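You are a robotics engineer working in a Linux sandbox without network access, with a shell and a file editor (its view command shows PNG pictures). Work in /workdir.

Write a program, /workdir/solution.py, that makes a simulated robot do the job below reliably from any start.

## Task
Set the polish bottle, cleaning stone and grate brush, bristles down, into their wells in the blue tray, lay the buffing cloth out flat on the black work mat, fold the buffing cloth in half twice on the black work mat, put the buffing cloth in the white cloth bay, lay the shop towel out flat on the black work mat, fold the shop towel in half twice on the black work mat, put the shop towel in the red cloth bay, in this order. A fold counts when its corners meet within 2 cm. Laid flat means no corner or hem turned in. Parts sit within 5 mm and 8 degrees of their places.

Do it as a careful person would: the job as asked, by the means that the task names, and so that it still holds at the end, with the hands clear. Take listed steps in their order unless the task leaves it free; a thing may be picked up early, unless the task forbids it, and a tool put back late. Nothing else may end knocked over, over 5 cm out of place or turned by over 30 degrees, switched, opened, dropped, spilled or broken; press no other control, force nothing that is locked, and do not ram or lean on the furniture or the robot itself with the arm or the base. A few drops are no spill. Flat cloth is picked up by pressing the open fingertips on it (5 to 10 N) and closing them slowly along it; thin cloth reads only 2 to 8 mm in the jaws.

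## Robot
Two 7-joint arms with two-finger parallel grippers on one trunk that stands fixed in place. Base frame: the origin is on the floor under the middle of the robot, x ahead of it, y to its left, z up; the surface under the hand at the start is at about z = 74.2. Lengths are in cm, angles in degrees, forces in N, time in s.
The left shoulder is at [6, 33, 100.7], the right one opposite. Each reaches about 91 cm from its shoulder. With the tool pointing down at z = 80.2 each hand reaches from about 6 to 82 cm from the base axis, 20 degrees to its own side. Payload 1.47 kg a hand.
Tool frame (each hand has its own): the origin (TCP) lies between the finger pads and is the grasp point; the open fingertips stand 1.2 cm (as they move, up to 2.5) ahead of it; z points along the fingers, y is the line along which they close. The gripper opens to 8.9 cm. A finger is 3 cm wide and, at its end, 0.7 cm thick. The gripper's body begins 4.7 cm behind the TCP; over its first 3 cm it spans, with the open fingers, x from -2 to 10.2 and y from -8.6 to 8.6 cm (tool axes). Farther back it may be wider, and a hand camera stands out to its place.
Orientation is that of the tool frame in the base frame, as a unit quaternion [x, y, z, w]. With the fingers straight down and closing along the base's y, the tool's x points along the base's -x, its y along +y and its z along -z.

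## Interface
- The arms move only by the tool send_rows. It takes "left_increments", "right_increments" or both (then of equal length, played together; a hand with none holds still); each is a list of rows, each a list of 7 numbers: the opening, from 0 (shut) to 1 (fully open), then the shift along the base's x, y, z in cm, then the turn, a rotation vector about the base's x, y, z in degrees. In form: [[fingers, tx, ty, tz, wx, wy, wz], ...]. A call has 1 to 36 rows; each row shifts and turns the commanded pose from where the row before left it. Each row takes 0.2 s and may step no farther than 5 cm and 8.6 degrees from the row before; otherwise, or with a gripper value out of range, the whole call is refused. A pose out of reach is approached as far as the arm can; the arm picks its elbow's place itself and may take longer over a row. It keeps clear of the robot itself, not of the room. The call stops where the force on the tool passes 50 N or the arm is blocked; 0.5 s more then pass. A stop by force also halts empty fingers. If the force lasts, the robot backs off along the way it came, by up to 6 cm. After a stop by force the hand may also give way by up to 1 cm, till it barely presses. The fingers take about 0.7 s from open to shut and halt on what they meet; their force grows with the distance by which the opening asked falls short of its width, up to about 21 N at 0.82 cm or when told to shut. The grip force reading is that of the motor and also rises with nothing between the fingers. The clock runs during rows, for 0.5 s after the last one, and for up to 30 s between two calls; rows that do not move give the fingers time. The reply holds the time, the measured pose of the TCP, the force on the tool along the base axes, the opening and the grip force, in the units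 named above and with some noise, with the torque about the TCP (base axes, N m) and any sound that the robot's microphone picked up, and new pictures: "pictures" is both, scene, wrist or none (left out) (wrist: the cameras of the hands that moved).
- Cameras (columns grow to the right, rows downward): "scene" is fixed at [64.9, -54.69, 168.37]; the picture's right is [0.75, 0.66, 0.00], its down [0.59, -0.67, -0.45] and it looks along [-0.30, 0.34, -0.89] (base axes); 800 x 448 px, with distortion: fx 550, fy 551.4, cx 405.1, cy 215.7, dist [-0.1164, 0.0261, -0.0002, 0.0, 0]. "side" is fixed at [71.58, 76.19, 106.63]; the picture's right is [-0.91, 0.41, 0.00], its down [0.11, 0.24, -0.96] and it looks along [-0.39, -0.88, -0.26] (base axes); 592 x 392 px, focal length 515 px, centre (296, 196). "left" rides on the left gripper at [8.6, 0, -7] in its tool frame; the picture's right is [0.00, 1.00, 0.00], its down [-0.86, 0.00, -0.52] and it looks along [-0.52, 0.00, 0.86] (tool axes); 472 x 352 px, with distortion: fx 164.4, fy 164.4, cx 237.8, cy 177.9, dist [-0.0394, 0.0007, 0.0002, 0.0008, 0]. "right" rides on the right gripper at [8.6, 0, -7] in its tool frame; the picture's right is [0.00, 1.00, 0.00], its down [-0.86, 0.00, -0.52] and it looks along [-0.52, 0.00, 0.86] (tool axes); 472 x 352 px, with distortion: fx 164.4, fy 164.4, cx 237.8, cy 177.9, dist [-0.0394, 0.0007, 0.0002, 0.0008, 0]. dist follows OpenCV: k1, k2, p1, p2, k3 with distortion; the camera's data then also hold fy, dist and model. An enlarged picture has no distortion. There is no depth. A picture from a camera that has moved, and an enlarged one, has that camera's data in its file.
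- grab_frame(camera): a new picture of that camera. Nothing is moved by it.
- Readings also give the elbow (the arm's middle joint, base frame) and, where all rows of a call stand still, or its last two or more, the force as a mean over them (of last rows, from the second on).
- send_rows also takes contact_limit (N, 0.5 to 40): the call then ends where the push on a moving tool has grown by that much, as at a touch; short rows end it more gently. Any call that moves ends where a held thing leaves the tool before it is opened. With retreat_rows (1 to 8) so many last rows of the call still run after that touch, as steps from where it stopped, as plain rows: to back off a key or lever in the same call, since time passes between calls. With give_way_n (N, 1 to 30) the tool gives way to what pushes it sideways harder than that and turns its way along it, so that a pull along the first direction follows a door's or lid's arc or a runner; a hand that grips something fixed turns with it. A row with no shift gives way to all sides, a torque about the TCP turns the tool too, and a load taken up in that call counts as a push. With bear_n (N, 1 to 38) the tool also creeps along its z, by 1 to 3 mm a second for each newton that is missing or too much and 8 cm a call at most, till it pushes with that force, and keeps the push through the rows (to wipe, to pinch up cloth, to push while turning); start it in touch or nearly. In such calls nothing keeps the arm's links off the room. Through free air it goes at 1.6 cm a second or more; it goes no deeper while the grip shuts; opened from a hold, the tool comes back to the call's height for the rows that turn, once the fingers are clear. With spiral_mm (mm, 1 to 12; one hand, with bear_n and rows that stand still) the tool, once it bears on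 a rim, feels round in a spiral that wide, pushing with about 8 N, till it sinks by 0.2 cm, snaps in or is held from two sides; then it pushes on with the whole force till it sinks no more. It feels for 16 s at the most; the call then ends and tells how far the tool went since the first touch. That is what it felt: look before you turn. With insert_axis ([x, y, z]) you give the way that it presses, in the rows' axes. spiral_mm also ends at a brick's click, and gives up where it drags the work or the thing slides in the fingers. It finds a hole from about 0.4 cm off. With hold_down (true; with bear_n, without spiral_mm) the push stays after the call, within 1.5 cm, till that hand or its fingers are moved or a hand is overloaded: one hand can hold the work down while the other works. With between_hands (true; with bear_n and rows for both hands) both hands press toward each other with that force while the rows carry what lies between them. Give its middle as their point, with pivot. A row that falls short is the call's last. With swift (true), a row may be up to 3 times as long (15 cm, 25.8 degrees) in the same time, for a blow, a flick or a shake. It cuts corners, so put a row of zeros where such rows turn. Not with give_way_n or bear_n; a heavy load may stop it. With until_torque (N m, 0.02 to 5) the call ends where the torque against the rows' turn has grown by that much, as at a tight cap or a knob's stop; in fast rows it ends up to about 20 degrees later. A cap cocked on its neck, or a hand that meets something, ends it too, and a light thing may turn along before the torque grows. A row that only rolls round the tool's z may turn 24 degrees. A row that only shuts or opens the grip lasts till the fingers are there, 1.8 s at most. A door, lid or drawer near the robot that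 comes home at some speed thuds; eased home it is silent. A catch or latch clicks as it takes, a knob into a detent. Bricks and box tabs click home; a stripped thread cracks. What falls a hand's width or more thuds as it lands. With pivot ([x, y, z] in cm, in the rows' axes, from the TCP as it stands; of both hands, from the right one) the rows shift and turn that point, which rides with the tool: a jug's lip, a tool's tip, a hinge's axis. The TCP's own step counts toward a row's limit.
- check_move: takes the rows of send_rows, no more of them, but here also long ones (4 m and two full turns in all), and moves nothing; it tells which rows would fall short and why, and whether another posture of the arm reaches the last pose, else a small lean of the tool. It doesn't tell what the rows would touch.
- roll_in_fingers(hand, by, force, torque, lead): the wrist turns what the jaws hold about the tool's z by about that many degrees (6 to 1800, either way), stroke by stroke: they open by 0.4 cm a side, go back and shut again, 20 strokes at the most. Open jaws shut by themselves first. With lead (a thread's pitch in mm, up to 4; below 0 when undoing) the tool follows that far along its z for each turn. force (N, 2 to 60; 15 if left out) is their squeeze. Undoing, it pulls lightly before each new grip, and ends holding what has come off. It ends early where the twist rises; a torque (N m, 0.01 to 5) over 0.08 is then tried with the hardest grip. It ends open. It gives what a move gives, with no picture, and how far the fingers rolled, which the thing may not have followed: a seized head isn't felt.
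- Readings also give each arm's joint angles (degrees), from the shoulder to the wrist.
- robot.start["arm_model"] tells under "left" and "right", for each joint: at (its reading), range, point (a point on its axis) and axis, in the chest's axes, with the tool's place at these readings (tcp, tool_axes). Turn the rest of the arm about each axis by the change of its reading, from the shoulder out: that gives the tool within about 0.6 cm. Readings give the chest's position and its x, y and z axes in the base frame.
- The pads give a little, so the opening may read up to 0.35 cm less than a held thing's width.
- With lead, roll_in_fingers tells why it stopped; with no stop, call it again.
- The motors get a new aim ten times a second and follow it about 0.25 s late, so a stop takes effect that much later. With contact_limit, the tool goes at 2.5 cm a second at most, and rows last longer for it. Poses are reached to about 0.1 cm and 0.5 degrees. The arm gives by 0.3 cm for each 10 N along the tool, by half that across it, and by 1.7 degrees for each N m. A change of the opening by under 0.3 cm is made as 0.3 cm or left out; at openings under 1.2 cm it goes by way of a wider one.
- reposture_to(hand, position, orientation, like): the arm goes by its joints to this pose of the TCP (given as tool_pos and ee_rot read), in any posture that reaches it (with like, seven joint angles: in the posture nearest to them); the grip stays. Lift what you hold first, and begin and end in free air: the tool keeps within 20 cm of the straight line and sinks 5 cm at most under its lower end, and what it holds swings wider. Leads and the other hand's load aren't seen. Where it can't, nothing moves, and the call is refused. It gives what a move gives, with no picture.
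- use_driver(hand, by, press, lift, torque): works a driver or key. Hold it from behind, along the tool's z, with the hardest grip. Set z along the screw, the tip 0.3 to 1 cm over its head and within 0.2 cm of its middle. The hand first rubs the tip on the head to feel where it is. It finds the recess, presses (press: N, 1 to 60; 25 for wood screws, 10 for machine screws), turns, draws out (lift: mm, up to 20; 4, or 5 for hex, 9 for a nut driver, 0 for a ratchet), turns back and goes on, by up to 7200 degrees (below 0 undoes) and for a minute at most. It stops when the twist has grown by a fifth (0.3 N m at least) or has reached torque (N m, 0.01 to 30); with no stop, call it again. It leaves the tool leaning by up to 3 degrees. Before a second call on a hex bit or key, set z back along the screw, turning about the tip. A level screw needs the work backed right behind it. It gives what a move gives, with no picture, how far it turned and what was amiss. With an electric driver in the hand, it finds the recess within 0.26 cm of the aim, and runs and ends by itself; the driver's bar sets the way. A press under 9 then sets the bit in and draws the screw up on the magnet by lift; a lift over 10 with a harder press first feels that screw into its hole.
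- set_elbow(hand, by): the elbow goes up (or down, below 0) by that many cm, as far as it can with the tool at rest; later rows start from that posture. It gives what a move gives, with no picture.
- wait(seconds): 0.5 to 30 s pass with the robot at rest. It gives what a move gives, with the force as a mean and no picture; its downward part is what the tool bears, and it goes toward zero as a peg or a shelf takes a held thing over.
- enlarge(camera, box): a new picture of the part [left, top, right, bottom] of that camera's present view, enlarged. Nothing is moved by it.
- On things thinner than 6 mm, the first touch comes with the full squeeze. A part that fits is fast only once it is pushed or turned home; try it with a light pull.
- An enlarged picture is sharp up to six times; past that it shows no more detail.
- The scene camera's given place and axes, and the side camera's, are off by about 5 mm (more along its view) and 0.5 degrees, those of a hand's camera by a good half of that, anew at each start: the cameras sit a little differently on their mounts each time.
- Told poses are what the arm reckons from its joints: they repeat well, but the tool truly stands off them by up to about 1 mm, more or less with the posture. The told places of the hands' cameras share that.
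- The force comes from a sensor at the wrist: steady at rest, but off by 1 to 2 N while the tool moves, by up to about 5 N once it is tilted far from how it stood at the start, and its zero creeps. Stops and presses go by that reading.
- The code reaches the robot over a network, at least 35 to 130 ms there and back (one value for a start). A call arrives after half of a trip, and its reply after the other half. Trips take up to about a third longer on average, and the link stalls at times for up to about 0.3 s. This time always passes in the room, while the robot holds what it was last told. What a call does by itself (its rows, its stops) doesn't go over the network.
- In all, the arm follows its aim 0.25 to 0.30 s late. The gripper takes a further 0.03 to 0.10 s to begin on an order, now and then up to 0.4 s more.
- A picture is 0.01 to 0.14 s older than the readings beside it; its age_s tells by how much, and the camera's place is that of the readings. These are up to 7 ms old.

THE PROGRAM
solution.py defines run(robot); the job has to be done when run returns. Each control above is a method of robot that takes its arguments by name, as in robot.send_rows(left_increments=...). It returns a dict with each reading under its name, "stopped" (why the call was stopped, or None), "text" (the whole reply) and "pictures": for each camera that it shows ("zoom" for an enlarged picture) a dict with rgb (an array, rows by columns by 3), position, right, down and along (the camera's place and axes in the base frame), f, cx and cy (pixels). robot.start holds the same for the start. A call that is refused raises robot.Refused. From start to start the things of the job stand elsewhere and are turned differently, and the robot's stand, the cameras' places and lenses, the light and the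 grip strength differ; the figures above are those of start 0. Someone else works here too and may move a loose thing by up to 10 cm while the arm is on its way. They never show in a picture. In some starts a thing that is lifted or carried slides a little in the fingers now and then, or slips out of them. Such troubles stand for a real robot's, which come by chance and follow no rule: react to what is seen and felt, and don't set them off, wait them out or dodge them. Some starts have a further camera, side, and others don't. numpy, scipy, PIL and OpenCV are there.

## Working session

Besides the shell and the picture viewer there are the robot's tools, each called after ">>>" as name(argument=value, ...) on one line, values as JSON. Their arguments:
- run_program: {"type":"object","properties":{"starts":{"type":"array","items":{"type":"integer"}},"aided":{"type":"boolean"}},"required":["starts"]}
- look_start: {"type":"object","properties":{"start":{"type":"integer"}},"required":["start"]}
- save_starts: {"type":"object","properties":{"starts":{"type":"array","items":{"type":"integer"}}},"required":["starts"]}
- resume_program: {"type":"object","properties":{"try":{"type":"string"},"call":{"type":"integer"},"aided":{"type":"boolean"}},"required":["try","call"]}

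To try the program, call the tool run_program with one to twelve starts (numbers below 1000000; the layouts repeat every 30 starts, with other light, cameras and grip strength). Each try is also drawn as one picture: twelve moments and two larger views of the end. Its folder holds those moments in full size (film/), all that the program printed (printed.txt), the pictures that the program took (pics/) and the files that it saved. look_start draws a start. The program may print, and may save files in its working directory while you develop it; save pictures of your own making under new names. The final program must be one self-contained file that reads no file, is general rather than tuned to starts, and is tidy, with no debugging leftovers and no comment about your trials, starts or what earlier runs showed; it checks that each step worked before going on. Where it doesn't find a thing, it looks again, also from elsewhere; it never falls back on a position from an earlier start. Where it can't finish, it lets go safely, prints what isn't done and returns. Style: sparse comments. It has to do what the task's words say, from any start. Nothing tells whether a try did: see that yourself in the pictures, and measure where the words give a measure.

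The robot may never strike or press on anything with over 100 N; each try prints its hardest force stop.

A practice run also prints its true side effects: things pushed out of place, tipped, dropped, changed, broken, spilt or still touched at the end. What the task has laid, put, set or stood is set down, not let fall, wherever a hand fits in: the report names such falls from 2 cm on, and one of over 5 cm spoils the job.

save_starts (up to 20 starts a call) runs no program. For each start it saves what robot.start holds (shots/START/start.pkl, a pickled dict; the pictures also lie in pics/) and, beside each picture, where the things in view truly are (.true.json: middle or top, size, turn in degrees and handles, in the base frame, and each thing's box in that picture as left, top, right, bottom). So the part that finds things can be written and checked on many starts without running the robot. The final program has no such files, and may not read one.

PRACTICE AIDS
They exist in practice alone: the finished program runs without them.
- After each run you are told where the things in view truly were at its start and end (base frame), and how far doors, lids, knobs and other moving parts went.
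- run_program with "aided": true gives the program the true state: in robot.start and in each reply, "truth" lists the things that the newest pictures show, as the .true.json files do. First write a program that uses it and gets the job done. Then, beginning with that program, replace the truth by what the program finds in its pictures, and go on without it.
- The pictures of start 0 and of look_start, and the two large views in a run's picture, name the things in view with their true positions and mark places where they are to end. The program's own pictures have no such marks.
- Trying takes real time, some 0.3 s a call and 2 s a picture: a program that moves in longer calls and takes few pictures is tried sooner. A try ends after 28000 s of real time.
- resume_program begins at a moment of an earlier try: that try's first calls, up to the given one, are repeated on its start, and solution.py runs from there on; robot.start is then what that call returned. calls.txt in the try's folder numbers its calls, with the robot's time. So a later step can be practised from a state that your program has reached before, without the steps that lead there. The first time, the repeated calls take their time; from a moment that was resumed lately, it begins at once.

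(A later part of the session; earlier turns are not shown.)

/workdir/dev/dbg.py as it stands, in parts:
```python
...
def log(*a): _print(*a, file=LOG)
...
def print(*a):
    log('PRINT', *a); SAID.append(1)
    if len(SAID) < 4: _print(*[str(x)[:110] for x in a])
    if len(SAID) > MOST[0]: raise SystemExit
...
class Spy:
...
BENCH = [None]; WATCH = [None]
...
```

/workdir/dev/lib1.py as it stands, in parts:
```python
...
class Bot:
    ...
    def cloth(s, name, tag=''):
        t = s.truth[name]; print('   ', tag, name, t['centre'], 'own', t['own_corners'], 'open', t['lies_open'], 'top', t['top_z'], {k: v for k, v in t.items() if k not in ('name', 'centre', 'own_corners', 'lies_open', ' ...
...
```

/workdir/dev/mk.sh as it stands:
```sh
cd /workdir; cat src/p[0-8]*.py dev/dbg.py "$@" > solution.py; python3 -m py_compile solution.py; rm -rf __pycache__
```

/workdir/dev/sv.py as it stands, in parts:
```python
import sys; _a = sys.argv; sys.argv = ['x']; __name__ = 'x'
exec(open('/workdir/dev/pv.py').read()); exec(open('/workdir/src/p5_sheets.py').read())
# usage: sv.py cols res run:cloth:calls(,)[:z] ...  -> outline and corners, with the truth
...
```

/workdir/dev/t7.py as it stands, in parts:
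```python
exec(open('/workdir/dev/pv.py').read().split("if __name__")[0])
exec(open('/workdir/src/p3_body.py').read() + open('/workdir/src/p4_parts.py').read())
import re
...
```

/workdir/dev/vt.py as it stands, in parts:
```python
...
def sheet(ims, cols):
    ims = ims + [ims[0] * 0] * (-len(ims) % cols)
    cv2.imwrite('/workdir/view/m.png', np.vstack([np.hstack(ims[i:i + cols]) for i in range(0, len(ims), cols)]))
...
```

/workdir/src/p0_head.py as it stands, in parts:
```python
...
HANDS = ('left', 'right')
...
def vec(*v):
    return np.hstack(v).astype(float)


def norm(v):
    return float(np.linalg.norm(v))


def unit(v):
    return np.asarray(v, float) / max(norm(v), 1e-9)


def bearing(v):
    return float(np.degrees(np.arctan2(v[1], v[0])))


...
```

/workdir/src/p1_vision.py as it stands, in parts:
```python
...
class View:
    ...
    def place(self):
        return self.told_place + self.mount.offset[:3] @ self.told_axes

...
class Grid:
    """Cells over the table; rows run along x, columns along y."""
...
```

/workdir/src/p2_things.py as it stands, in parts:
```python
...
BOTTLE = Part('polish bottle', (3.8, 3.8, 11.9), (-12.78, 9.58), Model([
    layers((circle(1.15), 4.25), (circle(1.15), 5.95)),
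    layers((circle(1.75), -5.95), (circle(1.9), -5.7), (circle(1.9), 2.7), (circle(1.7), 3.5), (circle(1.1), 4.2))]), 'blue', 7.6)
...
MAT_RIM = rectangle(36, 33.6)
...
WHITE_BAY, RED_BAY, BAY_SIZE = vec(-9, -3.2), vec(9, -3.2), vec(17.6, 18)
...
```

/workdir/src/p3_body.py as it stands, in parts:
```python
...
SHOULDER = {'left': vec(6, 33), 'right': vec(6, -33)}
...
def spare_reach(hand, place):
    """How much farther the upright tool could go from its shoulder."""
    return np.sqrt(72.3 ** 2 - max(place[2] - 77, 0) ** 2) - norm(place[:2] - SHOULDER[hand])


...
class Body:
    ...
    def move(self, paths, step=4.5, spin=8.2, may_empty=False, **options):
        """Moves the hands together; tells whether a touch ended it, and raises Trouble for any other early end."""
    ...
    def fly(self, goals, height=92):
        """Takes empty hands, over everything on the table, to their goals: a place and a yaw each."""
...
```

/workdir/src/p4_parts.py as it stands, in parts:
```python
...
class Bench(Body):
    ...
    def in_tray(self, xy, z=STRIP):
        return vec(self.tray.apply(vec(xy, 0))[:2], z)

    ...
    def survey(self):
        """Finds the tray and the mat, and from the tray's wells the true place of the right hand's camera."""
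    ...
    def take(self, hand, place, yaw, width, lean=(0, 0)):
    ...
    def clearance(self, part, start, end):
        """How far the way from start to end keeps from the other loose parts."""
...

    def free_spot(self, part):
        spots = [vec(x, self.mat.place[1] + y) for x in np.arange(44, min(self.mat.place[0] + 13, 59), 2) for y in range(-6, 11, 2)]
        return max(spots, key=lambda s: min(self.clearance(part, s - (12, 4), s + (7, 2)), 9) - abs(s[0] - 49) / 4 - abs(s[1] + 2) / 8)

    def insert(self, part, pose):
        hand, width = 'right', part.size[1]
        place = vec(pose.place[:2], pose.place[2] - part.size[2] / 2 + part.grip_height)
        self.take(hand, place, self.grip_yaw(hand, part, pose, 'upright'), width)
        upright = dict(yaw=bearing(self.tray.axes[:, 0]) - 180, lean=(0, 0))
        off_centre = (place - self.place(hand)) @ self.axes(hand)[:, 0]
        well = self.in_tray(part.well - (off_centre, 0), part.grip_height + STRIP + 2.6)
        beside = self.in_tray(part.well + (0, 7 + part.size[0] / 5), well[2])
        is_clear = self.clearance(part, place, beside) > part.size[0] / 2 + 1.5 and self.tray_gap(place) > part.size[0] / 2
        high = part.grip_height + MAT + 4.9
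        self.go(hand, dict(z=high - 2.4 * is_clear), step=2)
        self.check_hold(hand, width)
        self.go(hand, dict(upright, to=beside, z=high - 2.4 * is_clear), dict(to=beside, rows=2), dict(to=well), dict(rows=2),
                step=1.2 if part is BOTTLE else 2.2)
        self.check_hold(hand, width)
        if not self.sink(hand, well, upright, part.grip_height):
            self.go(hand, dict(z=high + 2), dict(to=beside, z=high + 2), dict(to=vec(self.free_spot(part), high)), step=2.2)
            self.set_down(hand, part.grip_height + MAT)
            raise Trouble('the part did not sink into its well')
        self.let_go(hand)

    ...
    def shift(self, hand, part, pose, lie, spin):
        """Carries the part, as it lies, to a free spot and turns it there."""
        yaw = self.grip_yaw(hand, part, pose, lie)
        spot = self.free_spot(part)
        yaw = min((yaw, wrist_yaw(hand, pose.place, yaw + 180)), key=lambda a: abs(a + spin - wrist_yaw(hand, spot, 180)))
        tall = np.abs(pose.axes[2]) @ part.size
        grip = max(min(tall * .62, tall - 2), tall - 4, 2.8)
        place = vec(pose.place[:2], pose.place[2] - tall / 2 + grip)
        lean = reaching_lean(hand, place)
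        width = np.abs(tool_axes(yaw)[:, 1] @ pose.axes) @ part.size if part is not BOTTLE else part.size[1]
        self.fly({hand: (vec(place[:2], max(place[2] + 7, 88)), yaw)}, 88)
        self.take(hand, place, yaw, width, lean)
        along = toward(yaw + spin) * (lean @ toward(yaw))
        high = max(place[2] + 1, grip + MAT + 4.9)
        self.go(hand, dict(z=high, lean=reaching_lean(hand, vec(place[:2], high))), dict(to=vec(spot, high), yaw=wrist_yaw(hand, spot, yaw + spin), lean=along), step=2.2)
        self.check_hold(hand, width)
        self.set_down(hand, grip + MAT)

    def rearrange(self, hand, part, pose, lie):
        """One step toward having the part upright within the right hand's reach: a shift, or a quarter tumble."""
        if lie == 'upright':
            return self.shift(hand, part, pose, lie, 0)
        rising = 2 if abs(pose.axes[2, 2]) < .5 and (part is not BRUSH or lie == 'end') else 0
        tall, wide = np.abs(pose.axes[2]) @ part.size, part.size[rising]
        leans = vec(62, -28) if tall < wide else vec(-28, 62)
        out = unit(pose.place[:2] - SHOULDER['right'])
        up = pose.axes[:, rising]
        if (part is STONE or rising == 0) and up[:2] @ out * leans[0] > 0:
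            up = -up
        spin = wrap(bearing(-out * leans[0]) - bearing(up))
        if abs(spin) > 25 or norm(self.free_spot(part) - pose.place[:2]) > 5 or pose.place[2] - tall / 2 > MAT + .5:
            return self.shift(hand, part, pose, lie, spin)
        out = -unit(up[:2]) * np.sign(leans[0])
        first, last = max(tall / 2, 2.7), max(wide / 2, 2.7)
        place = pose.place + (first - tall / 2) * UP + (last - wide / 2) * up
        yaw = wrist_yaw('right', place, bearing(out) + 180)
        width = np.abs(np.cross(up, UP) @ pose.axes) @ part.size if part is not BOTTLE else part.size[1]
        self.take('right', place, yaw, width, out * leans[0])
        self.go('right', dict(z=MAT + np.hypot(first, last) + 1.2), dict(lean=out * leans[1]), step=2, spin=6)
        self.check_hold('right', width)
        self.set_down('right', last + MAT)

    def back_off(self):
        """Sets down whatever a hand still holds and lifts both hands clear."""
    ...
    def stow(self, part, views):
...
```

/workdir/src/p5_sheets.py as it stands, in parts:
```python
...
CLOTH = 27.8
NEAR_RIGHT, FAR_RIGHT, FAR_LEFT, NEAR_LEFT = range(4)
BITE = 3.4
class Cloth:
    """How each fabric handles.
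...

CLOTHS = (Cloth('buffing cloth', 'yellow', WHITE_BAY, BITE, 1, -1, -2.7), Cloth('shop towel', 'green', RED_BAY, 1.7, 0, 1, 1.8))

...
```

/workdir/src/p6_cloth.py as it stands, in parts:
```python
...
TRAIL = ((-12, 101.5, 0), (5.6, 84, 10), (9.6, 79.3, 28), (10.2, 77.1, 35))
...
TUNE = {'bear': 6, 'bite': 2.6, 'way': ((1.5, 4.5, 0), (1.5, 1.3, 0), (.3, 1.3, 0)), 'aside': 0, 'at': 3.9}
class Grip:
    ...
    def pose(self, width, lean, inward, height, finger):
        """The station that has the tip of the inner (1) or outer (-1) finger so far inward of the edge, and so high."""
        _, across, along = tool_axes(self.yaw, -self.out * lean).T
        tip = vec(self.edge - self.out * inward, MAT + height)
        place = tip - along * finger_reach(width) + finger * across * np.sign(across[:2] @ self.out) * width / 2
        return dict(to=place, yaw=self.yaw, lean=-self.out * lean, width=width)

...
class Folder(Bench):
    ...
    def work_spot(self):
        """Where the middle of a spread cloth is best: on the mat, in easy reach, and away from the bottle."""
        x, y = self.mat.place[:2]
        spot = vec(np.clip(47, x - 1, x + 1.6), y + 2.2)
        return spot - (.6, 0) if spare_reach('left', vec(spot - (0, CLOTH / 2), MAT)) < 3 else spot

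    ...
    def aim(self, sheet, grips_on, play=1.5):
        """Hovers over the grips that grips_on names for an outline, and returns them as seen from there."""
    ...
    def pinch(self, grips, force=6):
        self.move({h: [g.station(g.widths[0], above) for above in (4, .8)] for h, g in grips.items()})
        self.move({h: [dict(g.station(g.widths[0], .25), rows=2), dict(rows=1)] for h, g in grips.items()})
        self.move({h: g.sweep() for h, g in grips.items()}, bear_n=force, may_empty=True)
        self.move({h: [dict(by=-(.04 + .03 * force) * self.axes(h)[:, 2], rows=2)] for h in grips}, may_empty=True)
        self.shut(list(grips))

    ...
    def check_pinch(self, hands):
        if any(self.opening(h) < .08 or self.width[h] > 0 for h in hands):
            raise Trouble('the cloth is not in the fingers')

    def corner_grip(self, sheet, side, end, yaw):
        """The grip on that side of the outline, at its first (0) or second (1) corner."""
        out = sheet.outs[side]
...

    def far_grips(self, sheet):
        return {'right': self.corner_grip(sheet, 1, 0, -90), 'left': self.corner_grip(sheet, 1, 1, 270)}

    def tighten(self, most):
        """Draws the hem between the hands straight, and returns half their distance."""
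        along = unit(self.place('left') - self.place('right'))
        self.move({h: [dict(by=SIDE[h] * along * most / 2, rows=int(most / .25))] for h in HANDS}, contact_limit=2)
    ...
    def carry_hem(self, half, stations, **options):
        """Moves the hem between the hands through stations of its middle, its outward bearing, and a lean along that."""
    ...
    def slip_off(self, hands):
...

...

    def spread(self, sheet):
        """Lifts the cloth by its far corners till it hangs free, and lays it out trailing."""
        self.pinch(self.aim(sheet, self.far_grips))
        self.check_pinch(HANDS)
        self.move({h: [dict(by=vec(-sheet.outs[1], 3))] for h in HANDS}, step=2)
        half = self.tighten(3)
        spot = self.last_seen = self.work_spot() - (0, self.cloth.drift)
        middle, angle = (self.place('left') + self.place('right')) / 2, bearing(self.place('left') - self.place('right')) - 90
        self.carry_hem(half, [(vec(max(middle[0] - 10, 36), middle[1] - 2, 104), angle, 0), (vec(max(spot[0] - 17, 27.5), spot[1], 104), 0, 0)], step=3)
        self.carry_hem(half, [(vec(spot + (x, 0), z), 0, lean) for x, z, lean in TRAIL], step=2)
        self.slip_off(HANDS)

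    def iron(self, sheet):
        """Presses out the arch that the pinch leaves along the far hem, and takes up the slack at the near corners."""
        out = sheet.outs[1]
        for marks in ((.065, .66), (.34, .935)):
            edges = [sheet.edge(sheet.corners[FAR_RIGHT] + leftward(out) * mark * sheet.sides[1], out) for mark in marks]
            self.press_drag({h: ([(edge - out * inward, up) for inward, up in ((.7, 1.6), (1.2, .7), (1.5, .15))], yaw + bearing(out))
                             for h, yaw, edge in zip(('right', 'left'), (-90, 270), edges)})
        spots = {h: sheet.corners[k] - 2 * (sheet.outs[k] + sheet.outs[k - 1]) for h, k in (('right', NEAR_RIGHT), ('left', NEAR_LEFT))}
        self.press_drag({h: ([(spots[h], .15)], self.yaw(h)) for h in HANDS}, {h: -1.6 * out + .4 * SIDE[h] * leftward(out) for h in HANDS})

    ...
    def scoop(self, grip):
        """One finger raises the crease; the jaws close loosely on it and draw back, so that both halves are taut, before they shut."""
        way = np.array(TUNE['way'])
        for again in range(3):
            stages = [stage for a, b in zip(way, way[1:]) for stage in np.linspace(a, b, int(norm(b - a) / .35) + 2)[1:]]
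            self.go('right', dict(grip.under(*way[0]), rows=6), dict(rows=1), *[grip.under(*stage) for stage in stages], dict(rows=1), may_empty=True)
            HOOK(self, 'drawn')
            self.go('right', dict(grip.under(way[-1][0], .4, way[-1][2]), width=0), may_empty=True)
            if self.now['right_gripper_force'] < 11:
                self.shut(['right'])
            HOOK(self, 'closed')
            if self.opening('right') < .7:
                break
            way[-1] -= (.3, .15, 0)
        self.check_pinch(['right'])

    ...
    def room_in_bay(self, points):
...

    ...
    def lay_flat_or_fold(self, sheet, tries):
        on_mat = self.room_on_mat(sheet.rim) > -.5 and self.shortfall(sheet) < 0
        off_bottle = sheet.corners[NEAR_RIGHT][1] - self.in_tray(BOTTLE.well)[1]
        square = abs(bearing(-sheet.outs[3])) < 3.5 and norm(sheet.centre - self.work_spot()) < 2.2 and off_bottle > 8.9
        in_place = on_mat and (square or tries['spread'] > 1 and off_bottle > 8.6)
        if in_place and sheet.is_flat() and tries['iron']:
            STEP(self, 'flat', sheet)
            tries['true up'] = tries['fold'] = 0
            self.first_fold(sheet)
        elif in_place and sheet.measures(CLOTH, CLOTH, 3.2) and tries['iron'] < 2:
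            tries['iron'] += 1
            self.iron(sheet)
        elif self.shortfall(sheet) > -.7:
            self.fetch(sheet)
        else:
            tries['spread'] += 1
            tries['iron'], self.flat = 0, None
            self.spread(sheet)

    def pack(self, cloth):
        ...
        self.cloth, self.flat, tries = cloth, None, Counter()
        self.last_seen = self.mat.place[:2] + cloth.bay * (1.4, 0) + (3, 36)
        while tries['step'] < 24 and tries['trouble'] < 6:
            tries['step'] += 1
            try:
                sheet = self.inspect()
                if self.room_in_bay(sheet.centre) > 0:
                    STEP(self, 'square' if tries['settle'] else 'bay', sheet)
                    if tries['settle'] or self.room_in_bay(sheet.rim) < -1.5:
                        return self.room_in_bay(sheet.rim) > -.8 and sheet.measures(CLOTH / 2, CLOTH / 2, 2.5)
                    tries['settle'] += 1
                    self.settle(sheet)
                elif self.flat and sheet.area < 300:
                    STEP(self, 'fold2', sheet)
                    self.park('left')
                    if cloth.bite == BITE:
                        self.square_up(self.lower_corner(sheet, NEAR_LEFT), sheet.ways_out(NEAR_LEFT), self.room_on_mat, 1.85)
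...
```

View /workdir/view/m2.png

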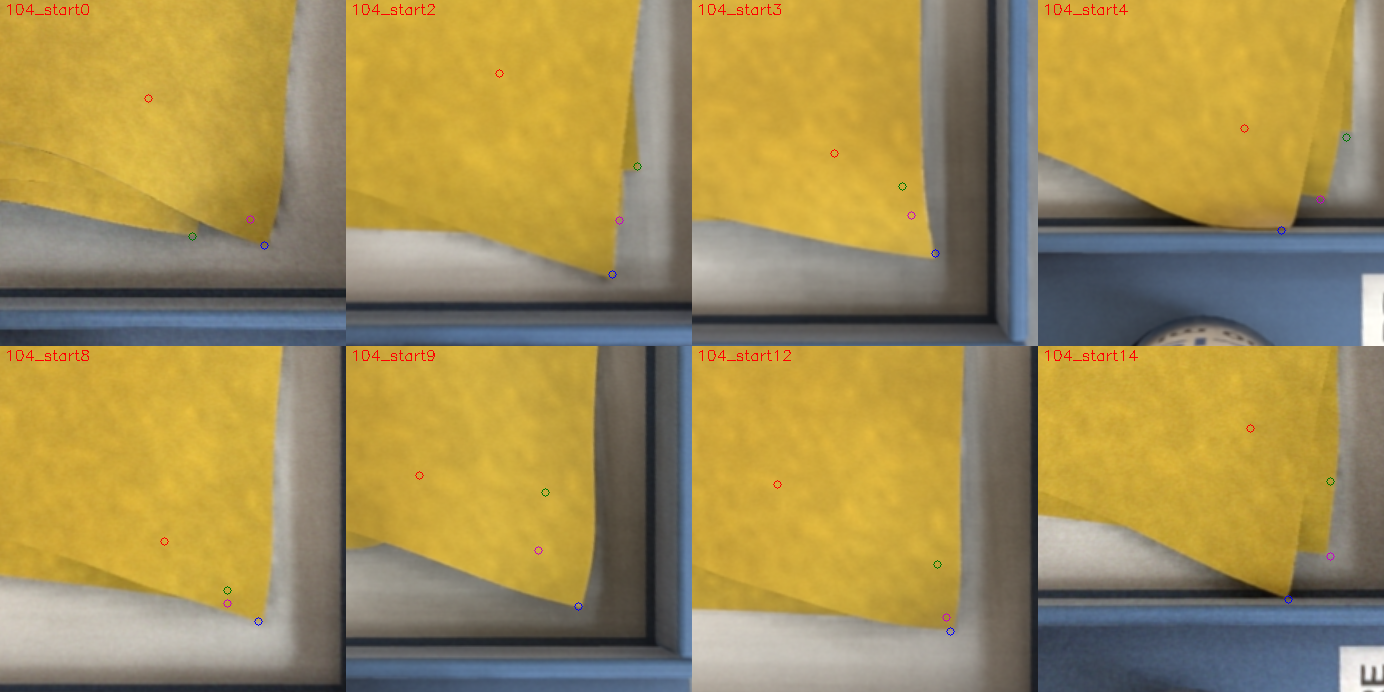

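View /workdir/view/m.png

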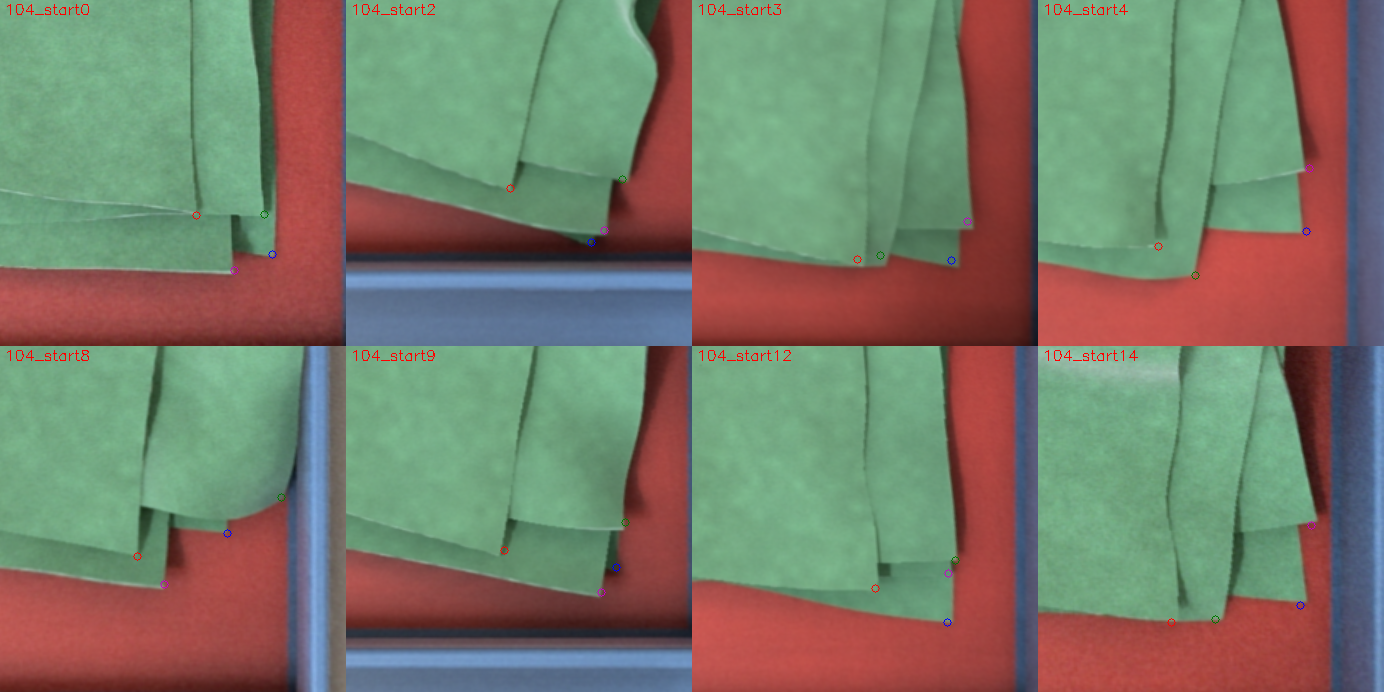

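```bash
cd /workdir; python3 - <<'F'
s = open('src/p6_cloth.py').read()
def rep(a, b):
    global s
    assert s.count(a) == 1, a
    s = s.replace(a, b)
rep("""    def far_grips(self, sheet):
        return {'right': self.corner_grip(sheet, 1, 0, -90), 'left': self.corner_grip(sheet, 1, 1, 270)}
""", """    def far_grips(self, sheet):
        return {'right': self.corner_grip(sheet, 1, 0, -90), 'left': self.corner_grip(sheet, 1, 1, 270)}

    def near_grips(self, sheet):
        return {'right': self.corner_grip(sheet, 3, 1, -90), 'left': self.corner_grip(sheet, 3, 0, 270)}
""")
a, b = s.index("    def spread(self, sheet):"), s.index("    def iron(self, sheet):")
s = s[:a] + '''    def spread(self, sheet, way=1):
        """Lifts the cloth by its far (1) or near (-1) corners till it hangs free, and lays it out trailing."""
        self.pinch(self.aim(sheet, self.far_grips if way > 0 else self.near_grips))
        self.check_pinch(HANDS)
        self.move({h: [dict(by=vec(-sheet.outs[2 - way], 3))] for h in HANDS}, step=2)
        half = self.tighten(3)
        spot = self.last_seen = self.work_spot() - (0, self.cloth.drift)
        middle, angle = (self.place('left') + self.place('right')) / 2, bearing(self.place('left') - self.place('right')) - 90
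        self.carry_hem(half, [(vec(max(middle[0] - 10 * way, 36), middle[1] - 2, 104), angle, 0),
                              (vec(np.clip(spot[0] - 17 * way, 27.5, 68), spot[1], 104), 0, 0)], step=3)
        self.carry_hem(half, [(vec(spot + (x * way, 0), z), 0, lean * way) for x, z, lean in TRAIL], step=2)
        self.slip_off(HANDS)

''' + s[b:]
rep("""        off_bottle = sheet.corners[NEAR_RIGHT][1] - self.in_tray(BOTTLE.well)[1]
""", """        off_bottle = sheet.corners[NEAR_RIGHT][1] - self.in_tray(BOTTLE.well)[1] - (BITE - self.cloth.bite) / 2
""")
rep("""            tries['spread'] += 1
            tries['iron'], self.flat = 0, None
            self.spread(sheet)
""", """            # A hem that lies turned over only falls open when the cloth hangs by the other one.
            is_short = on_mat and max(sheet.sides[::2]) < CLOTH - .8 or tries['spread'] > 1
            by_near_hem = tries['spread'] and is_short and not tries['near hem'] and sheet.rim[:, 0].min() > 26
            tries['spread'] += 1
            tries['near hem'], tries['iron'], self.flat = by_near_hem, 2 * by_near_hem, None
            self.spread(sheet, -1 if by_near_hem else 1)
""")
rep("        in_place = on_mat and (", "        in_place = on_mat and not tries['near hem'] and (")
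rep("tries['near hem'], tries['iron'], self.flat = by_near_hem, 2 * by_near_hem, None", "tries['near hem'], tries['iron'], self.flat = by_near_hem, 0, None")
rep("        way = np.array(TUNE['way'])\n", "        way = np.array(TUNE['way'], float)\n        if self.cloth.bite < BITE: way[1:] *= TUNE.get('scale', 1)\n")
rep("if tries['settle'] or self.room_in_bay(sheet.rim) < -1.5:", "if tries['settle'] or self.room_in_bay(sheet.rim) < -1.5 or not cloth.fan:")
open('src/p6_cloth.py', 'w').write(s)
s = open('src/p5_sheets.py').read()
rep("BITE, 1, -1, -2.7), Cloth('shop towel', 'green', RED_BAY, 1.7, 0, 1, 1.8))", "BITE, 1, -1, -2), Cloth('shop towel', 'green', RED_BAY, 2.6, -.4, 1, 0))")
open('src/p5_sheets.py', 'w').write(s)
F
grep -n "seen area\|-> inspect" runs/104_start18/log.txt | tail -12 | cut -c1-220; cat dev/mock.py | head -30
```

```text
756: -> inspect [area 530 corners [[44.8, -11.6], [64.9, -12.4], [65.0, 15.2], [45.6, 16.5]] sides [20.13 27.62 19.44 28.19] gaps [0.15 0.6  0.88 0.31]]
786: -> inspect [area 516 corners [[44.2, -10.9], [63.7, -12.6], [64.5, 15.4], [45.8, 17.3]] sides [19.59 28.06 18.88 28.24] gaps [0.18 0.49 0.88 0.32]]
812: -> inspect [area 525 corners [[44.7, -11.2], [64.5, -12.6], [64.3, 15.5], [45.3, 17.1]] sides [19.87 28.07 19.1  28.28] gaps [0.21 0.36 0.92 0.27]]
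838: -> inspect [area 499 corners [[46.3, -11.0], [64.1, -12.9], [65.3, 14.9], [46.0, 17.2]] sides [17.88 27.86 19.44 28.25] gaps [0.19 0.34 0.77 0.39]]
864: -> inspect [area 515 corners [[45.1, -11.3], [64.2, -12.6], [64.4, 14.9], [44.7, 16.8]] sides [19.15 27.52 19.82 28.16] gaps [0.14 0.7  0.7  0.41]]
891: -> inspect [area 461 corners [[46.9, -10.6], [65.7, -12.8], [66.1, 14.7], [47.4, 16.6]] sides [18.94 27.55 18.8  27.2 ] gaps [1.02 0.3  0.85 1.1 ]]
917: -> inspect [area 521 corners [[44.4, -9.6], [65.1, -12.5], [65.7, 14.9], [46.5, 18.2]] sides [20.84 27.35 19.54 27.84] gaps [0.59 0.47 0.66 0.31]]
943: -> inspect [area 523 corners [[43.6, -9.3], [63.3, -13.0], [65.2, 15.1], [45.1, 18.2]] sides [19.98 28.12 20.34 27.53] gaps [0.29 0.63 1.07 0.32]]
958: -> inspect [area 517 corners [[43.6, -9.3], [63.3, -13.1], [64.5, 15.2], [45.1, 18.2]] sides [20.03 28.31 19.62 27.58] gaps [0.26 0.72 1.08 0.35]]
986: -> inspect [area 505 corners [[44.6, -8.9], [63.1, -13.2], [65.5, 15.3], [46.4, 19.1]] sides [19.07 28.57 19.46 28.  ] gaps [0.14 0.67 0.99 0.29]]
1001: -> inspect [area 498 corners [[44.5, -8.9], [63.1, -13.4], [64.8, 15.4], [46.3, 19.1]] sides [19.14 28.88 18.86 27.99] gaps [0.13 0.87 1.16 0.4 ]]
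1031: -> inspect [area 536 corners [[44.7, -8.6], [64.2, -13.4], [66.8, 15.1], [46.2, 19.2]] sides [20.13 28.62 21.04 27.85] gaps [0.49 0.79 0.83 0.26]]
"""Runs the cloth steps against a kinematic stand-in, to catch coding errors."""
import os, sys, pickle, copy
os.makedirs('/tmp/mock', exist_ok=True); os.chdir('/tmp/mock')
exec(open('/workdir/solution.py').read())
D = '/workdir/runs/097_start13'
def pic(n): return pickle.load(open(f'{D}/v{n:03d}.pkl', 'rb'))
class Mock:
    class Refused(Exception): pass
    def __init__(s):
        p = pic(129); s.start = s.r = dict(p['pose'], truth=p['truth']); s.n = 129; s.rows = 0
    def send_rows(s, **k):
        r = s.r = dict(s.r, stopped=None, text='')
        for h in HANDS:
            rows = k.get(h + '_increments', []); assert len(rows) <= 36
            for row in rows:
                assert 0 <= row[0] <= 1 and norm(row[1:4]) <= 5 and norm(row[4:]) <= 8.6, row
                old = Body.yaw(B, h) if False else None
                r[h + '_tool_pos'] = (vec(r[h + '_tool_pos']) + row[1:4]).tolist()
                r[h + '_ee_rot'] = (Rotation.from_rotvec(row[4:], degrees=True) * Rotation.from_quat(r[h + '_ee_rot'])).as_quat().tolist()
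                j = list(r[h + '_joint angles']); j[6] += SIDE[h] * row[6]; j[2] = j[4] = 0; r[h + '_joint angles'] = j
                r[h + '_opening'] = max(row[0] * FULL_WIDTH, .3); r[h + '_gripper_force'] = 20
        return r
    def reposture_to(s, **k): return s.r
    def grab_frame(s, camera): p = pic(130 if camera == 'right' else 129); return dict(pictures={camera: p}, truth=p['truth'])
    def enlarge(s, camera, box): return s.grab_frame(camera)
b = Folder(Spy(Mock())); BENCH[0] = b
S = eval([l for l in open(D + '/log.txt') if l.startswith('STATE')][0].split(' ', 2)[2]); b.seated = list(PARTS)
b.tray, b.mat = (Pose(S[k][0], turn(0, 0, S[k][1])) for k in ('tray', 'mat'))
for h, (o, w) in S['mounts'].items(): b.mounts[h].offset, b.mounts[h].white = vec(o), np.float32(w)
b.cloth = CLOTHS[0]; b.last_seen = b.work_spot(); sheet = b.inspect(); b.shows = lambda a: a.shape[1] * 0; _aim = b.aim; b.aim = lambda s, g, play=0: _aim(s, g, 99)
```

```bash
cd /workdir; cat > /tmp/B.py <<'F'
def run(robot):
    b = Folder(Spy(robot)); BENCH[0] = b
    try:
        views = b.survey()
        b.stow(BOTTLE, views); b.back_off()
    except Exception: print(traceback.format_exc()[-100:]); log(traceback.format_exc())
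F
sh dev/mk.sh dev/r8.py /tmp/B.py; sed -n 28,34p runs/104_start6/calls.txt | cut -c1-150
```

```text
28 52.5 s grab_frame
29 53.0 s grab_frame
30 56.4 s send_rows
31 56.4 s grab_frame
32 57.6 s send_rows
33 57.7 s grab_frame
34 62.2 s send_rows
```

>>> resume_program(try="104_start6", call=25, aided=true)

```text
start 6: the program ran to its end; ended at 244 s after 136 calls; force stops 0; side effects: care stone is still touched; picture: runs/109_start6/film.png
truly, at the start (base frame, cm): polish bottle middle [50.9, -1.6, 80.1], turned -151.0 degrees; cleaning stone middle [47.1, -19.4, 76.3], turned -10.0 degrees; grate brush middle [39.1, -3.9, 76.1], turned 59.0 degrees; buffing cloth middle [29.2, 23.2, 74.6], its own corners [[18.3, 36.4, 74.1], [20.6, 10.1, 74.1], [39.4, 9.9, 74.1], [38.6, 36.0, 74.1]], 63% lying open; black work mat top [40.6, -11.1, 74.2], turned -90.0 degrees; white cloth bay top [31.6, -45.3, 74.3], turned -90.0 degrees; shop towel middle [55.6, 21.7, 74.9], its own corners [[47.1, 34.4, 74.1], [44.2, 8.4, 74.1], [66.5, 10.0, 74.1], [65.4, 35.6, 74.1]], 61% lying open; red cloth bay top [49.6, -45.3, 74.3], turned -90.0 degrees; care kit tray middle [40.6, -42.1, 75.5], turned -90.0 degrees
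truly, at the end (base frame, cm): polish bottle middle [47.6, -10.8, 76.1], turned 132.0 degrees; cleaning stone middle [47.0, -18.9, 76.3], turned -16.0 degrees; grate brush middle [31.1, -3.7, 76.1], turned 64.0 degrees; buffing cloth middle [29.2, 23.2, 74.6], its own corners [[18.3, 36.4, 74.1], [20.6, 10.1, 74.1], [39.4, 9.9, 74.1], [38.6, 36.0, 74.1]], 63% lying open; black work mat top [40.6, -11.1, 74.2], turned -90.0 degrees; white cloth bay top [31.6, -45.3, 74.3], turned -90.0 degrees; shop towel middle [55.6, 21.7, 74.9], its own corners [[47.1, 34.4, 74.1], [44.2, 8.4, 74.1], [66.5, 10.0, 74.1], [65.4, 35.6, 74.1]], 61% lying open; red cloth bay top [49.6, -45.3, 74.3], turned -90.0 degrees; care kit tray middle [40.6, -42.1, 75.5], turned -90.0 degrees; polish carton middle [80.2, 34.1, 80.5], turned -88.0 degrees; gas valve middle [39.0, 76.1, 77.1], turned -90.0 degrees; gas valve middle [46.2, 76.1, 77.1], turned -90.0 degrees
polish bottle: the fingers met something on the way down
polish bottle: the fingers met something on the way down
polish bottle: the fingers met something on the way down
```

```bash
cd /workdir; grep -v "^ -> fit\|^fit\|look right" runs/109_start6/log.txt | cut -c1-200 | sed -n 14,75p
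```

```text
 -> candidates ((0.58 <[39.18 -4.   76.1 ] 149> upright) (0.25 <[38.51 -3.91 76.1 ] 150> back) (0.22 <[38.66 -4.42 75.65] 149> side) (0.21 <[40.82 -4.97 76.1 ] 149> upright) (0.17 <[44.58 -4.4  81.25]
 -> survey ()
stow (polish bottle ())
locate (polish bottle ())
candidates (polish bottle ())
 -> candidates ((0.25 <[ 21.97 -18.83  76.1 ] 40> end) (0.14 <[ 38.07 -24.03  80.15] 2> upright) (0.13 <[ 53.32 -23.77  80.15] -1> upright) (0.12 <[ 45.22 -23.99  80.15] -12> upright) (0.08 <[ 16.54 -
approach (polish bottle <[ 21.97 -18.83  76.1 ] 40> end)
   #11 t73.4 send  r [ 22.   -18.88  90.9 ] F[-0.1, -0.5, 0.1] op 8.88 gf 0.0 ey -43 j7 -2 J[30, -56, 11, 168, 10] 
      true [22.0, -18.8, 76.0] yaw 131.0 tilt 92
   #13 t74.5 send  r [ 22.04 -18.66  83.13] F[0.0, 0.0, 0.2] op 8.88 gf 0.2 ey -41 j7 -2 J[31, -44, 14, 176, 13] 
      true [22.0, -18.8, 76.0] yaw 131.0 tilt 92
 -> approach (right <[ 22.01 -18.7   76.1 ] 34>)
 -> locate (right <[ 22.01 -18.7   76.1 ] 34> end)
rearrange (right polish bottle <[ 22.01 -18.7   76.1 ] 34> end)
free_spot (polish bottle)
 -> free_spot [ 48.   -11.18]
shift (right polish bottle <[ 22.01 -18.7   76.1 ] 34> end 7.61)
free_spot (polish bottle)
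 -> free_spot [ 48.   -11.18]
   #15 t75.7 send  r [ 22.01 -18.65  87.95] F[0.2, -0.5, -0.5] op 8.88 gf 0.0 ey -42 j7 -2 J[31, -52, 12, 171, 11] 
   #16 t76.9 send  r [ 21.99 -18.8   84.  ] F[0.0, -0.3, 0.4] op 6.04 gf 0.1 ey -41 j7 -2 J[31, -47, 14, 176, 13] 
   #17 t80.2 send {'contact_limit': 6} r [ 22.03 -18.63  77.  ] F[0.3, -0.1, 0.2] op 6.04 gf 0.2 ey -36 j7 -3 J[32, -25, 15, 180, 16] 
   #18 t82.4 send  r [ 22.01 -18.65  77.  ] F[0.0, -0.1, 0.4] op 3.67 gf 27.4 ey -36 j7 -2 J[32, -25, 15, 180, 16] 
   #19 t86.2 send  r [ 48.05 -11.26  81.89] F[0.7, -0.1, -1.1] op 3.67 gf 27.5 ey -28 j7 -12 J[18, 14, 10, 127, -4] 
   #20 t89.1 send {'contact_limit': 3} r [ 48.   -11.23  77.18] F[-0.2, -0.5, 0.8] op 3.67 gf 27.6 ey -28 j7 -10 J[18, 20, 9, 128, -6] 2 (right hand): the force on the tool changed by as much as 
   #21 t90.7 send  r [ 48.   -11.23  77.17] F[0.0, -0.4, 0.1] op 4.88 gf 0.0 ey -28 j7 -10 J[18, 20, 9, 128, -6] 
   #22 t91.7 send  r [ 47.95 -11.24  82.13] F[0.5, -1.0, 0.0] op 4.88 gf 0.1 ey -29 j7 -12 J[18, 13, 10, 127, -4] 
back_off ()
   #23 t93.8 send  r [ 48.   -11.28  96.02] F[0.1, -0.3, 0.2] op 8.88 gf 0.1 ey -30 j7 -14 J[17, 1, 11, 117, 0] 
      true [48.0, -11.3, 76.1] yaw 132.0 tilt 90
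locate (polish bottle ())
candidates (polish bottle ())
 -> candidates ((0.42 <[ 48.03 -11.27  76.1 ] 43> end) (0.22 <[ 37.53 -22.72  80.15] -10> upright) (0.16 <[ 41.9  -22.52  80.15] 5> upright) (0.14 <[ 42.49 -15.65  76.1 ] 69> end) (0.12 <[ 49.05 -12.7
approach (polish bottle <[ 48.03 -11.27  76.1 ] 43> end)
   #25 t96.2 send  r [ 47.98 -11.18  91.  ] F[0.1, -0.3, 0.3] op 8.88 gf 0.0 ey -30 j7 -14 J[17, 4, 11, 122, -1] 
      true [48.0, -11.3, 76.1] yaw 132.0 tilt 90
   #27 t97.2 send  r [ 48.09 -11.29  83.11] F[0.2, -0.5, -0.4] op 8.88 gf 0.1 ey -29 j7 -13 J[17, 12, 10, 126, -4] 
      true [48.0, -11.3, 76.1] yaw 132.0 tilt 90
 -> approach (right <[ 48.01 -11.22  76.1 ] 40>)
 -> locate (right <[ 48.01 -11.22  76.1 ] 40> end)
rearrange (right polish bottle <[ 48.01 -11.22  76.1 ] 40> end)
free_spot (polish bottle)
 -> free_spot [ 48.   -11.18]
   #29 t100.2 send  r [ 44.71 -14.71  80.49] F[-1.0, -3.2, 20.9] op 6.17 gf 3.4 ey -32 j7 -175 J[0, 6, 16, 158, 151] 
   #30 t101.5 send {'contact_limit': 6} r [ 45.45 -14.    80.43] F[0.1, 0.0, 1.0] op 6.0 gf 0.0 ey -31 j7 -176 J[0, 8, 16, 157, 152] 1 (right hand): the force on the tool changed by as much as 
PRINT polish bottle: the fingers met something on the way down
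back_off ()
   #31 t104.9 send  r [ 45.42 -13.99  95.93] F[0.1, -0.1, 0.2] op 8.88 gf 0.1 ey -30 j7 -20 J[-10, -7, 35, 124, 4] 
refit_tray (polish bottle)
   #32 t106.7 send  r [ 44.6 -36.2  96. ] F[0.5, -0.2, -0.2] op 8.88 gf 0.1 ey -32 j7 -97 J[-15, -15, 9, 134, 3] 
      true [47.8, -11.0, 76.1] yaw 132.0 tilt 90
   #34 t109.5 send  r [ 44.66 -31.09  93.97] F[0.1, -0.5, 0.1] op 8.88 gf 0.0 ey -30 j7 -3 J[-24, -15, 26, 136, 8] 
      true [47.8, -11.0, 76.1] yaw 132.0 tilt 90
 -> refit_tray ( )
      true [47.8, -11.0, 76.1] yaw 132.0 tilt 90
locate (polish bottle ())
candidates (polish bottle ())
 -> candidates ((0.19 <[ 48.51 -11.61  76.1 ] 41> end) (0.19 <[ 37.97 -31.78  80.15] -6> upright) (0.13 <[ 47.2  -10.18  76.1 ] -129> end) (0.13 <[ 41.97 -31.72  80.15] -4> upright) (0.13 <[ 42.76 -16
approach (polish bottle <[ 48.51 -11.61  76.1 ] 41> end)
   #37 t113.6 send  r [ 48.47 -11.74  91.06] F[0.1, -0.5, -0.2] op 8.88 gf 0.2 ey -31 j7 -5 J[-11, 6, 38, 121, -4] 
   #38 t116.0 repo {'hand': 'right', 'position': [48.47, -11.74, 91.06], 'orientation': [0.954, 0.301, 0.0, -0.001], 'like': [26.59202658916822, 4.63018058614519, 0.0, 121.1, 0.0, 54.4, -5.2]} r [ 48.
      true [47.8, -11.0, 76.1] yaw 132.0 tilt 90
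```

View /workdir/runs/109_start6/film.png

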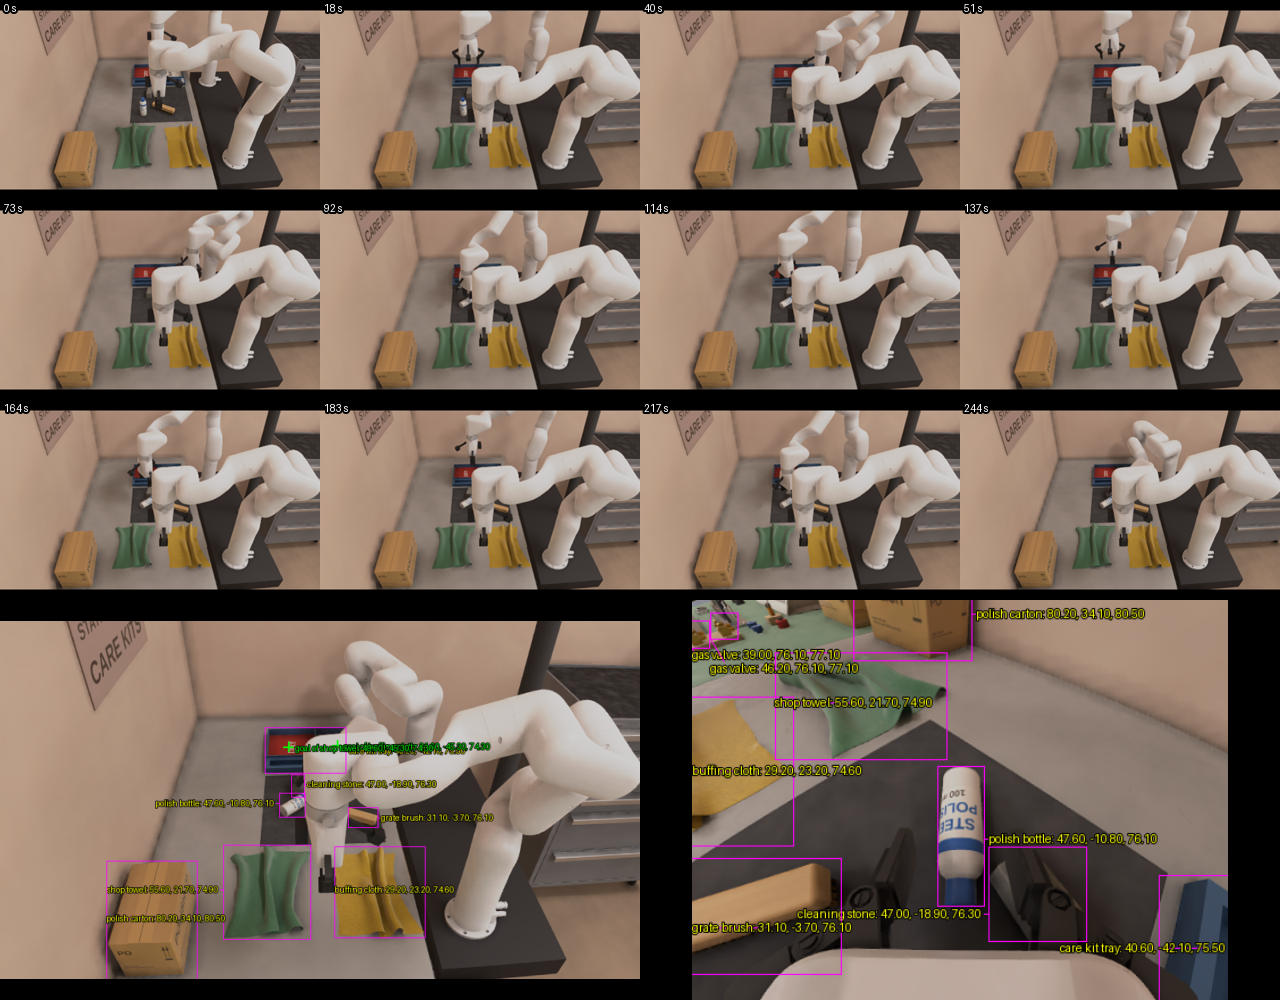

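```bash
cd /workdir; grep -v "^ -> fit\|^fit\|look right" runs/109_start6/log.txt | cut -c1-200 | sed -n 76,400p | grep -B3 -A1 "PRINT" | cut -c1-190 | head -60; grep -l "rearrange (right polish" runs/*/log.txt
```

```text
 -> free_spot [ 48.   -11.18]
   #52 t128.1 send  r [ 44.67 -14.22  80.5 ] F[-0.4, -0.3, 20.2] op 6.08 gf 2.2 ey -31 j7 -174 J[6, 7, 11, 158, 151] 
   #53 t129.4 send {'contact_limit': 6} r [ 45.35 -13.52  80.34] F[-1.3, 0.6, 2.9] op 6.04 gf 0.2 ey -31 j7 -176 J[6, 8, 11, 157, 152] 1 (right hand): the force on the tool changed by as muc
PRINT polish bottle: the fingers met something on the way down
back_off ()
--
 -> free_spot [ 48.   -11.18]
   #69 t151.3 send  r [ 44.57 -14.38  80.47] F[-1.6, -2.6, 19.4] op 6.17 gf 3.3 ey -31 j7 -175 J[3, 6, 13, 158, 151] 
   #70 t152.6 send {'contact_limit': 6} r [ 45.3  -13.65  80.29] F[0.0, -0.4, -0.6] op 6.0 gf 0.1 ey -31 j7 -177 J[4, 8, 13, 157, 153] 1 (right hand): the force on the tool changed by as muc
PRINT polish bottle: the fingers met something on the way down
back_off ()
--
 -> free_spot [ 48.   -11.18]
   #86 t173.6 send  r [ 44.45 -13.94  80.48] F[-0.3, 0.3, 19.3] op 6.08 gf 2.2 ey -31 j7 -174 J[11, 6, 6, 158, 152] 
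   #87 t174.9 send {'contact_limit': 6} r [ 45.02 -13.22  80.32] F[-0.8, 0.6, 2.6] op 6.04 gf 0.1 ey -30 j7 -176 J[12, 8, 7, 157, 154] 1 (right hand): the force on the tool changed by as muc
PRINT polish bottle: the fingers met something on the way down
back_off ()
--
 -> free_spot [ 48.   -11.18]
   #102 t196.7 send  r [ 44.37 -14.47  80.45] F[-0.1, -3.6, 20.0] op 6.19 gf 3.7 ey -32 j7 -176 J[-7, 7, 23, 159, 151] 
   #103 t197.9 send {'contact_limit': 6} r [ 44.89 -13.76  80.41] F[-0.4, 0.8, 1.9] op 6.04 gf 0.1 ey -31 j7 -177 J[2, 8, 15, 158, 152] 1 (right hand): the force on the tool changed by as mu
PRINT polish bottle: the fingers met something on the way down
back_off ()
--
 -> free_spot [ 48.   -11.18]
   #119 t220.3 send  r [ 44.55 -14.2   80.48] F[-0.8, -1.7, 19.5] op 6.08 gf 3.1 ey -31 j7 -175 J[7, 6, 10, 158, 151] 
   #120 t221.4 send {'contact_limit': 6} r [ 44.97 -13.8   80.39] F[-1.1, -0.2, 2.8] op 6.0 gf 0.0 ey -31 j7 -176 J[8, 7, 10, 158, 153] 1 (right hand): the force on the tool changed by as mu
PRINT polish bottle: the fingers met something on the way down
back_off ()
--
 -> free_spot [ 48.   -11.18]
   #135 t243.2 send  r [ 43.99 -14.17  80.52] F[-2.1, -3.4, 19.7] op 6.12 gf 3.3 ey -56 j7 -87 J[-60, 80, 64, 166, -2] 
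   #136 t244.3 send {'contact_limit': 6} r [ 44.19 -13.75  80.52] F[0.2, -0.1, 0.2] op 6.0 gf 0.1 ey -55 j7 -87 J[-58, 81, 63, 165, -3] 1 (right hand): the force on the tool changed by as mu
PRINT polish bottle: the fingers met something on the way down
runs/050_start9/log.txt
runs/052_start0/log.txt
runs/109_start6/log.txt
```

```bash
cd /workdir; python3 - <<'F'
s = open('src/p4_parts.py').read()
def rep(a, b):
    global s
    assert s.count(a) == 1, a
    s = s.replace(a, b)
a, b = s.index("    def free_spot(self, part):"), s.index("    def insert(self, part, pose):")
s = s[:a] + '''    def free_spot(self, part):
        """A level place in both hands' reach, with room for the right one to lean far toward its shoulder."""
        def merit(spot):
            out = unit(spot - SHOULDER['right'])
            return min(self.clearance(part, spot - 10 * out, spot + 6 * out), 8) - norm(spot - (49, -2)) / 8
        far_edge, y = self.mat.place[:2] + (MAT_RIM[0, 1], 0)
        spots = Grid((44, y - 6), (63, y + 13), 2).xy.reshape(-1, 2)
        return max((s for s in spots if abs(s[0] - far_edge) > 2.4 and spare_reach('left', vec(s, 80)) > 2 and spare_reach('right', vec(s, 80)) > 11), key=merit)

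''' + s[b:]
rep("        out = unit(pose.place[:2] - SHOULDER['right'])\n", "        spot = self.free_spot(part)\n        out = unit(spot - SHOULDER['right'])\n")
rep("if abs(spin) > 25 or norm(self.free_spot(part) - pose.place[:2]) > 5 or", "if abs(spin) > 15 or norm(spot - pose.place[:2]) > 3 or")
rep("        self.take('right', place, yaw, width, out * leans[0])\n", "        self.fly({'right': (vec(place[:2], max(place[2] + 7, 88)), yaw)}, 88)\n        self.take('right', place, yaw, width, out * leans[0])\n")
open('src/p4_parts.py', 'w').write(s)
F
sh dev/mk.sh dev/r8.py /tmp/B.py; grep -n "MAT_RIM =" src/*.py; grep -A12 "rearrange (right polish" runs/052_start0/log.txt | grep "#" | cut -c1-150 | tail -8
```

```text
src/p2_things.py:25:MAT_RIM = rectangle(36, 33.6)
   #174 t246.5 send  r [ 44.35 -36.19  95.98] F[-0.2, -0.1, 0.3] op 8.9 gf 0.0 ey -36 j7 -88 
   #175 look right
   #183 t256.5 send  r [ 33.77 -32.69  82.51] F[0.1, -0.6, 0.4] op 5.95 gf 0.1 ey -35 j7 -1 
   #184 t258.8 send {'contact_limit': 6} r [ 33.83 -32.63  79.05] F[0.0, 0.3, 1.4] op 5.95 gf 0.1 ey -35 j7 -1 2 (right hand): the force on the tool c
   #185 t260.8 send  r [ 33.76 -32.62  96.  ] F[0.2, -0.2, 0.9] op 8.9 gf 0.1 ey -36 j7 -2 
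   #186 t263.6 send  r [ 44.38 -36.13  95.94] F[-0.4, 0.1, 0.0] op 8.9 gf 0.0 ey -38 j7 -86 
   #187 t264.5 set_ {'hand': 'right', 'by': 15} r [ 44.37 -36.12  95.97] F[-0.3, -0.1, 0.2] op 8.9 gf 0.1 ey -38 j7 -86  right hand out of reach, appr
   #188 look right
```

```bash
cd /workdir; sed -i 's/(MAT_RIM\[0, 1\], 0)/(MAT_RIM[0, 0], 0)/' src/p4_parts.py; sh dev/mk.sh dev/r8.py /tmp/B.py; python3 - <<'F'
import glob, ast, numpy as np
for tint in ('yellow', 'green'):
    R = []
    for f in sorted(glob.glob('/workdir/runs/10[24]_*/log.txt')):
        mat = None
        for l in open(f):
            if l.startswith('STATE'): mat = np.array(ast.literal_eval(l.split(' ', 2)[2])['mat'][0][:2])
            if l.startswith(f'RESULT {tint} flat'): c = np.array(ast.literal_eval(l.split()[-1]))[:, :2] - mat; R.append(c[:, 1])
    R = np.array(R); print(tint, len(R), R.mean(0).round(1), R.std(0).round(1), R.min(0).round(1), R.max(0).round(1))
F
```

```text
yellow 22 [ 16.9 -11.  -12.   15.3] [0.5 0.5 0.5 0.6] [ 15.9 -11.9 -12.8  13.5] [ 17.5 -10.5 -11.3  16. ]
green 14 [ 16.4 -11.5 -11.2  16. ] [0.4 0.4 0.3 0.2] [ 15.7 -12.2 -11.7  15.6] [ 17.1 -10.7 -10.4  16.5]
```

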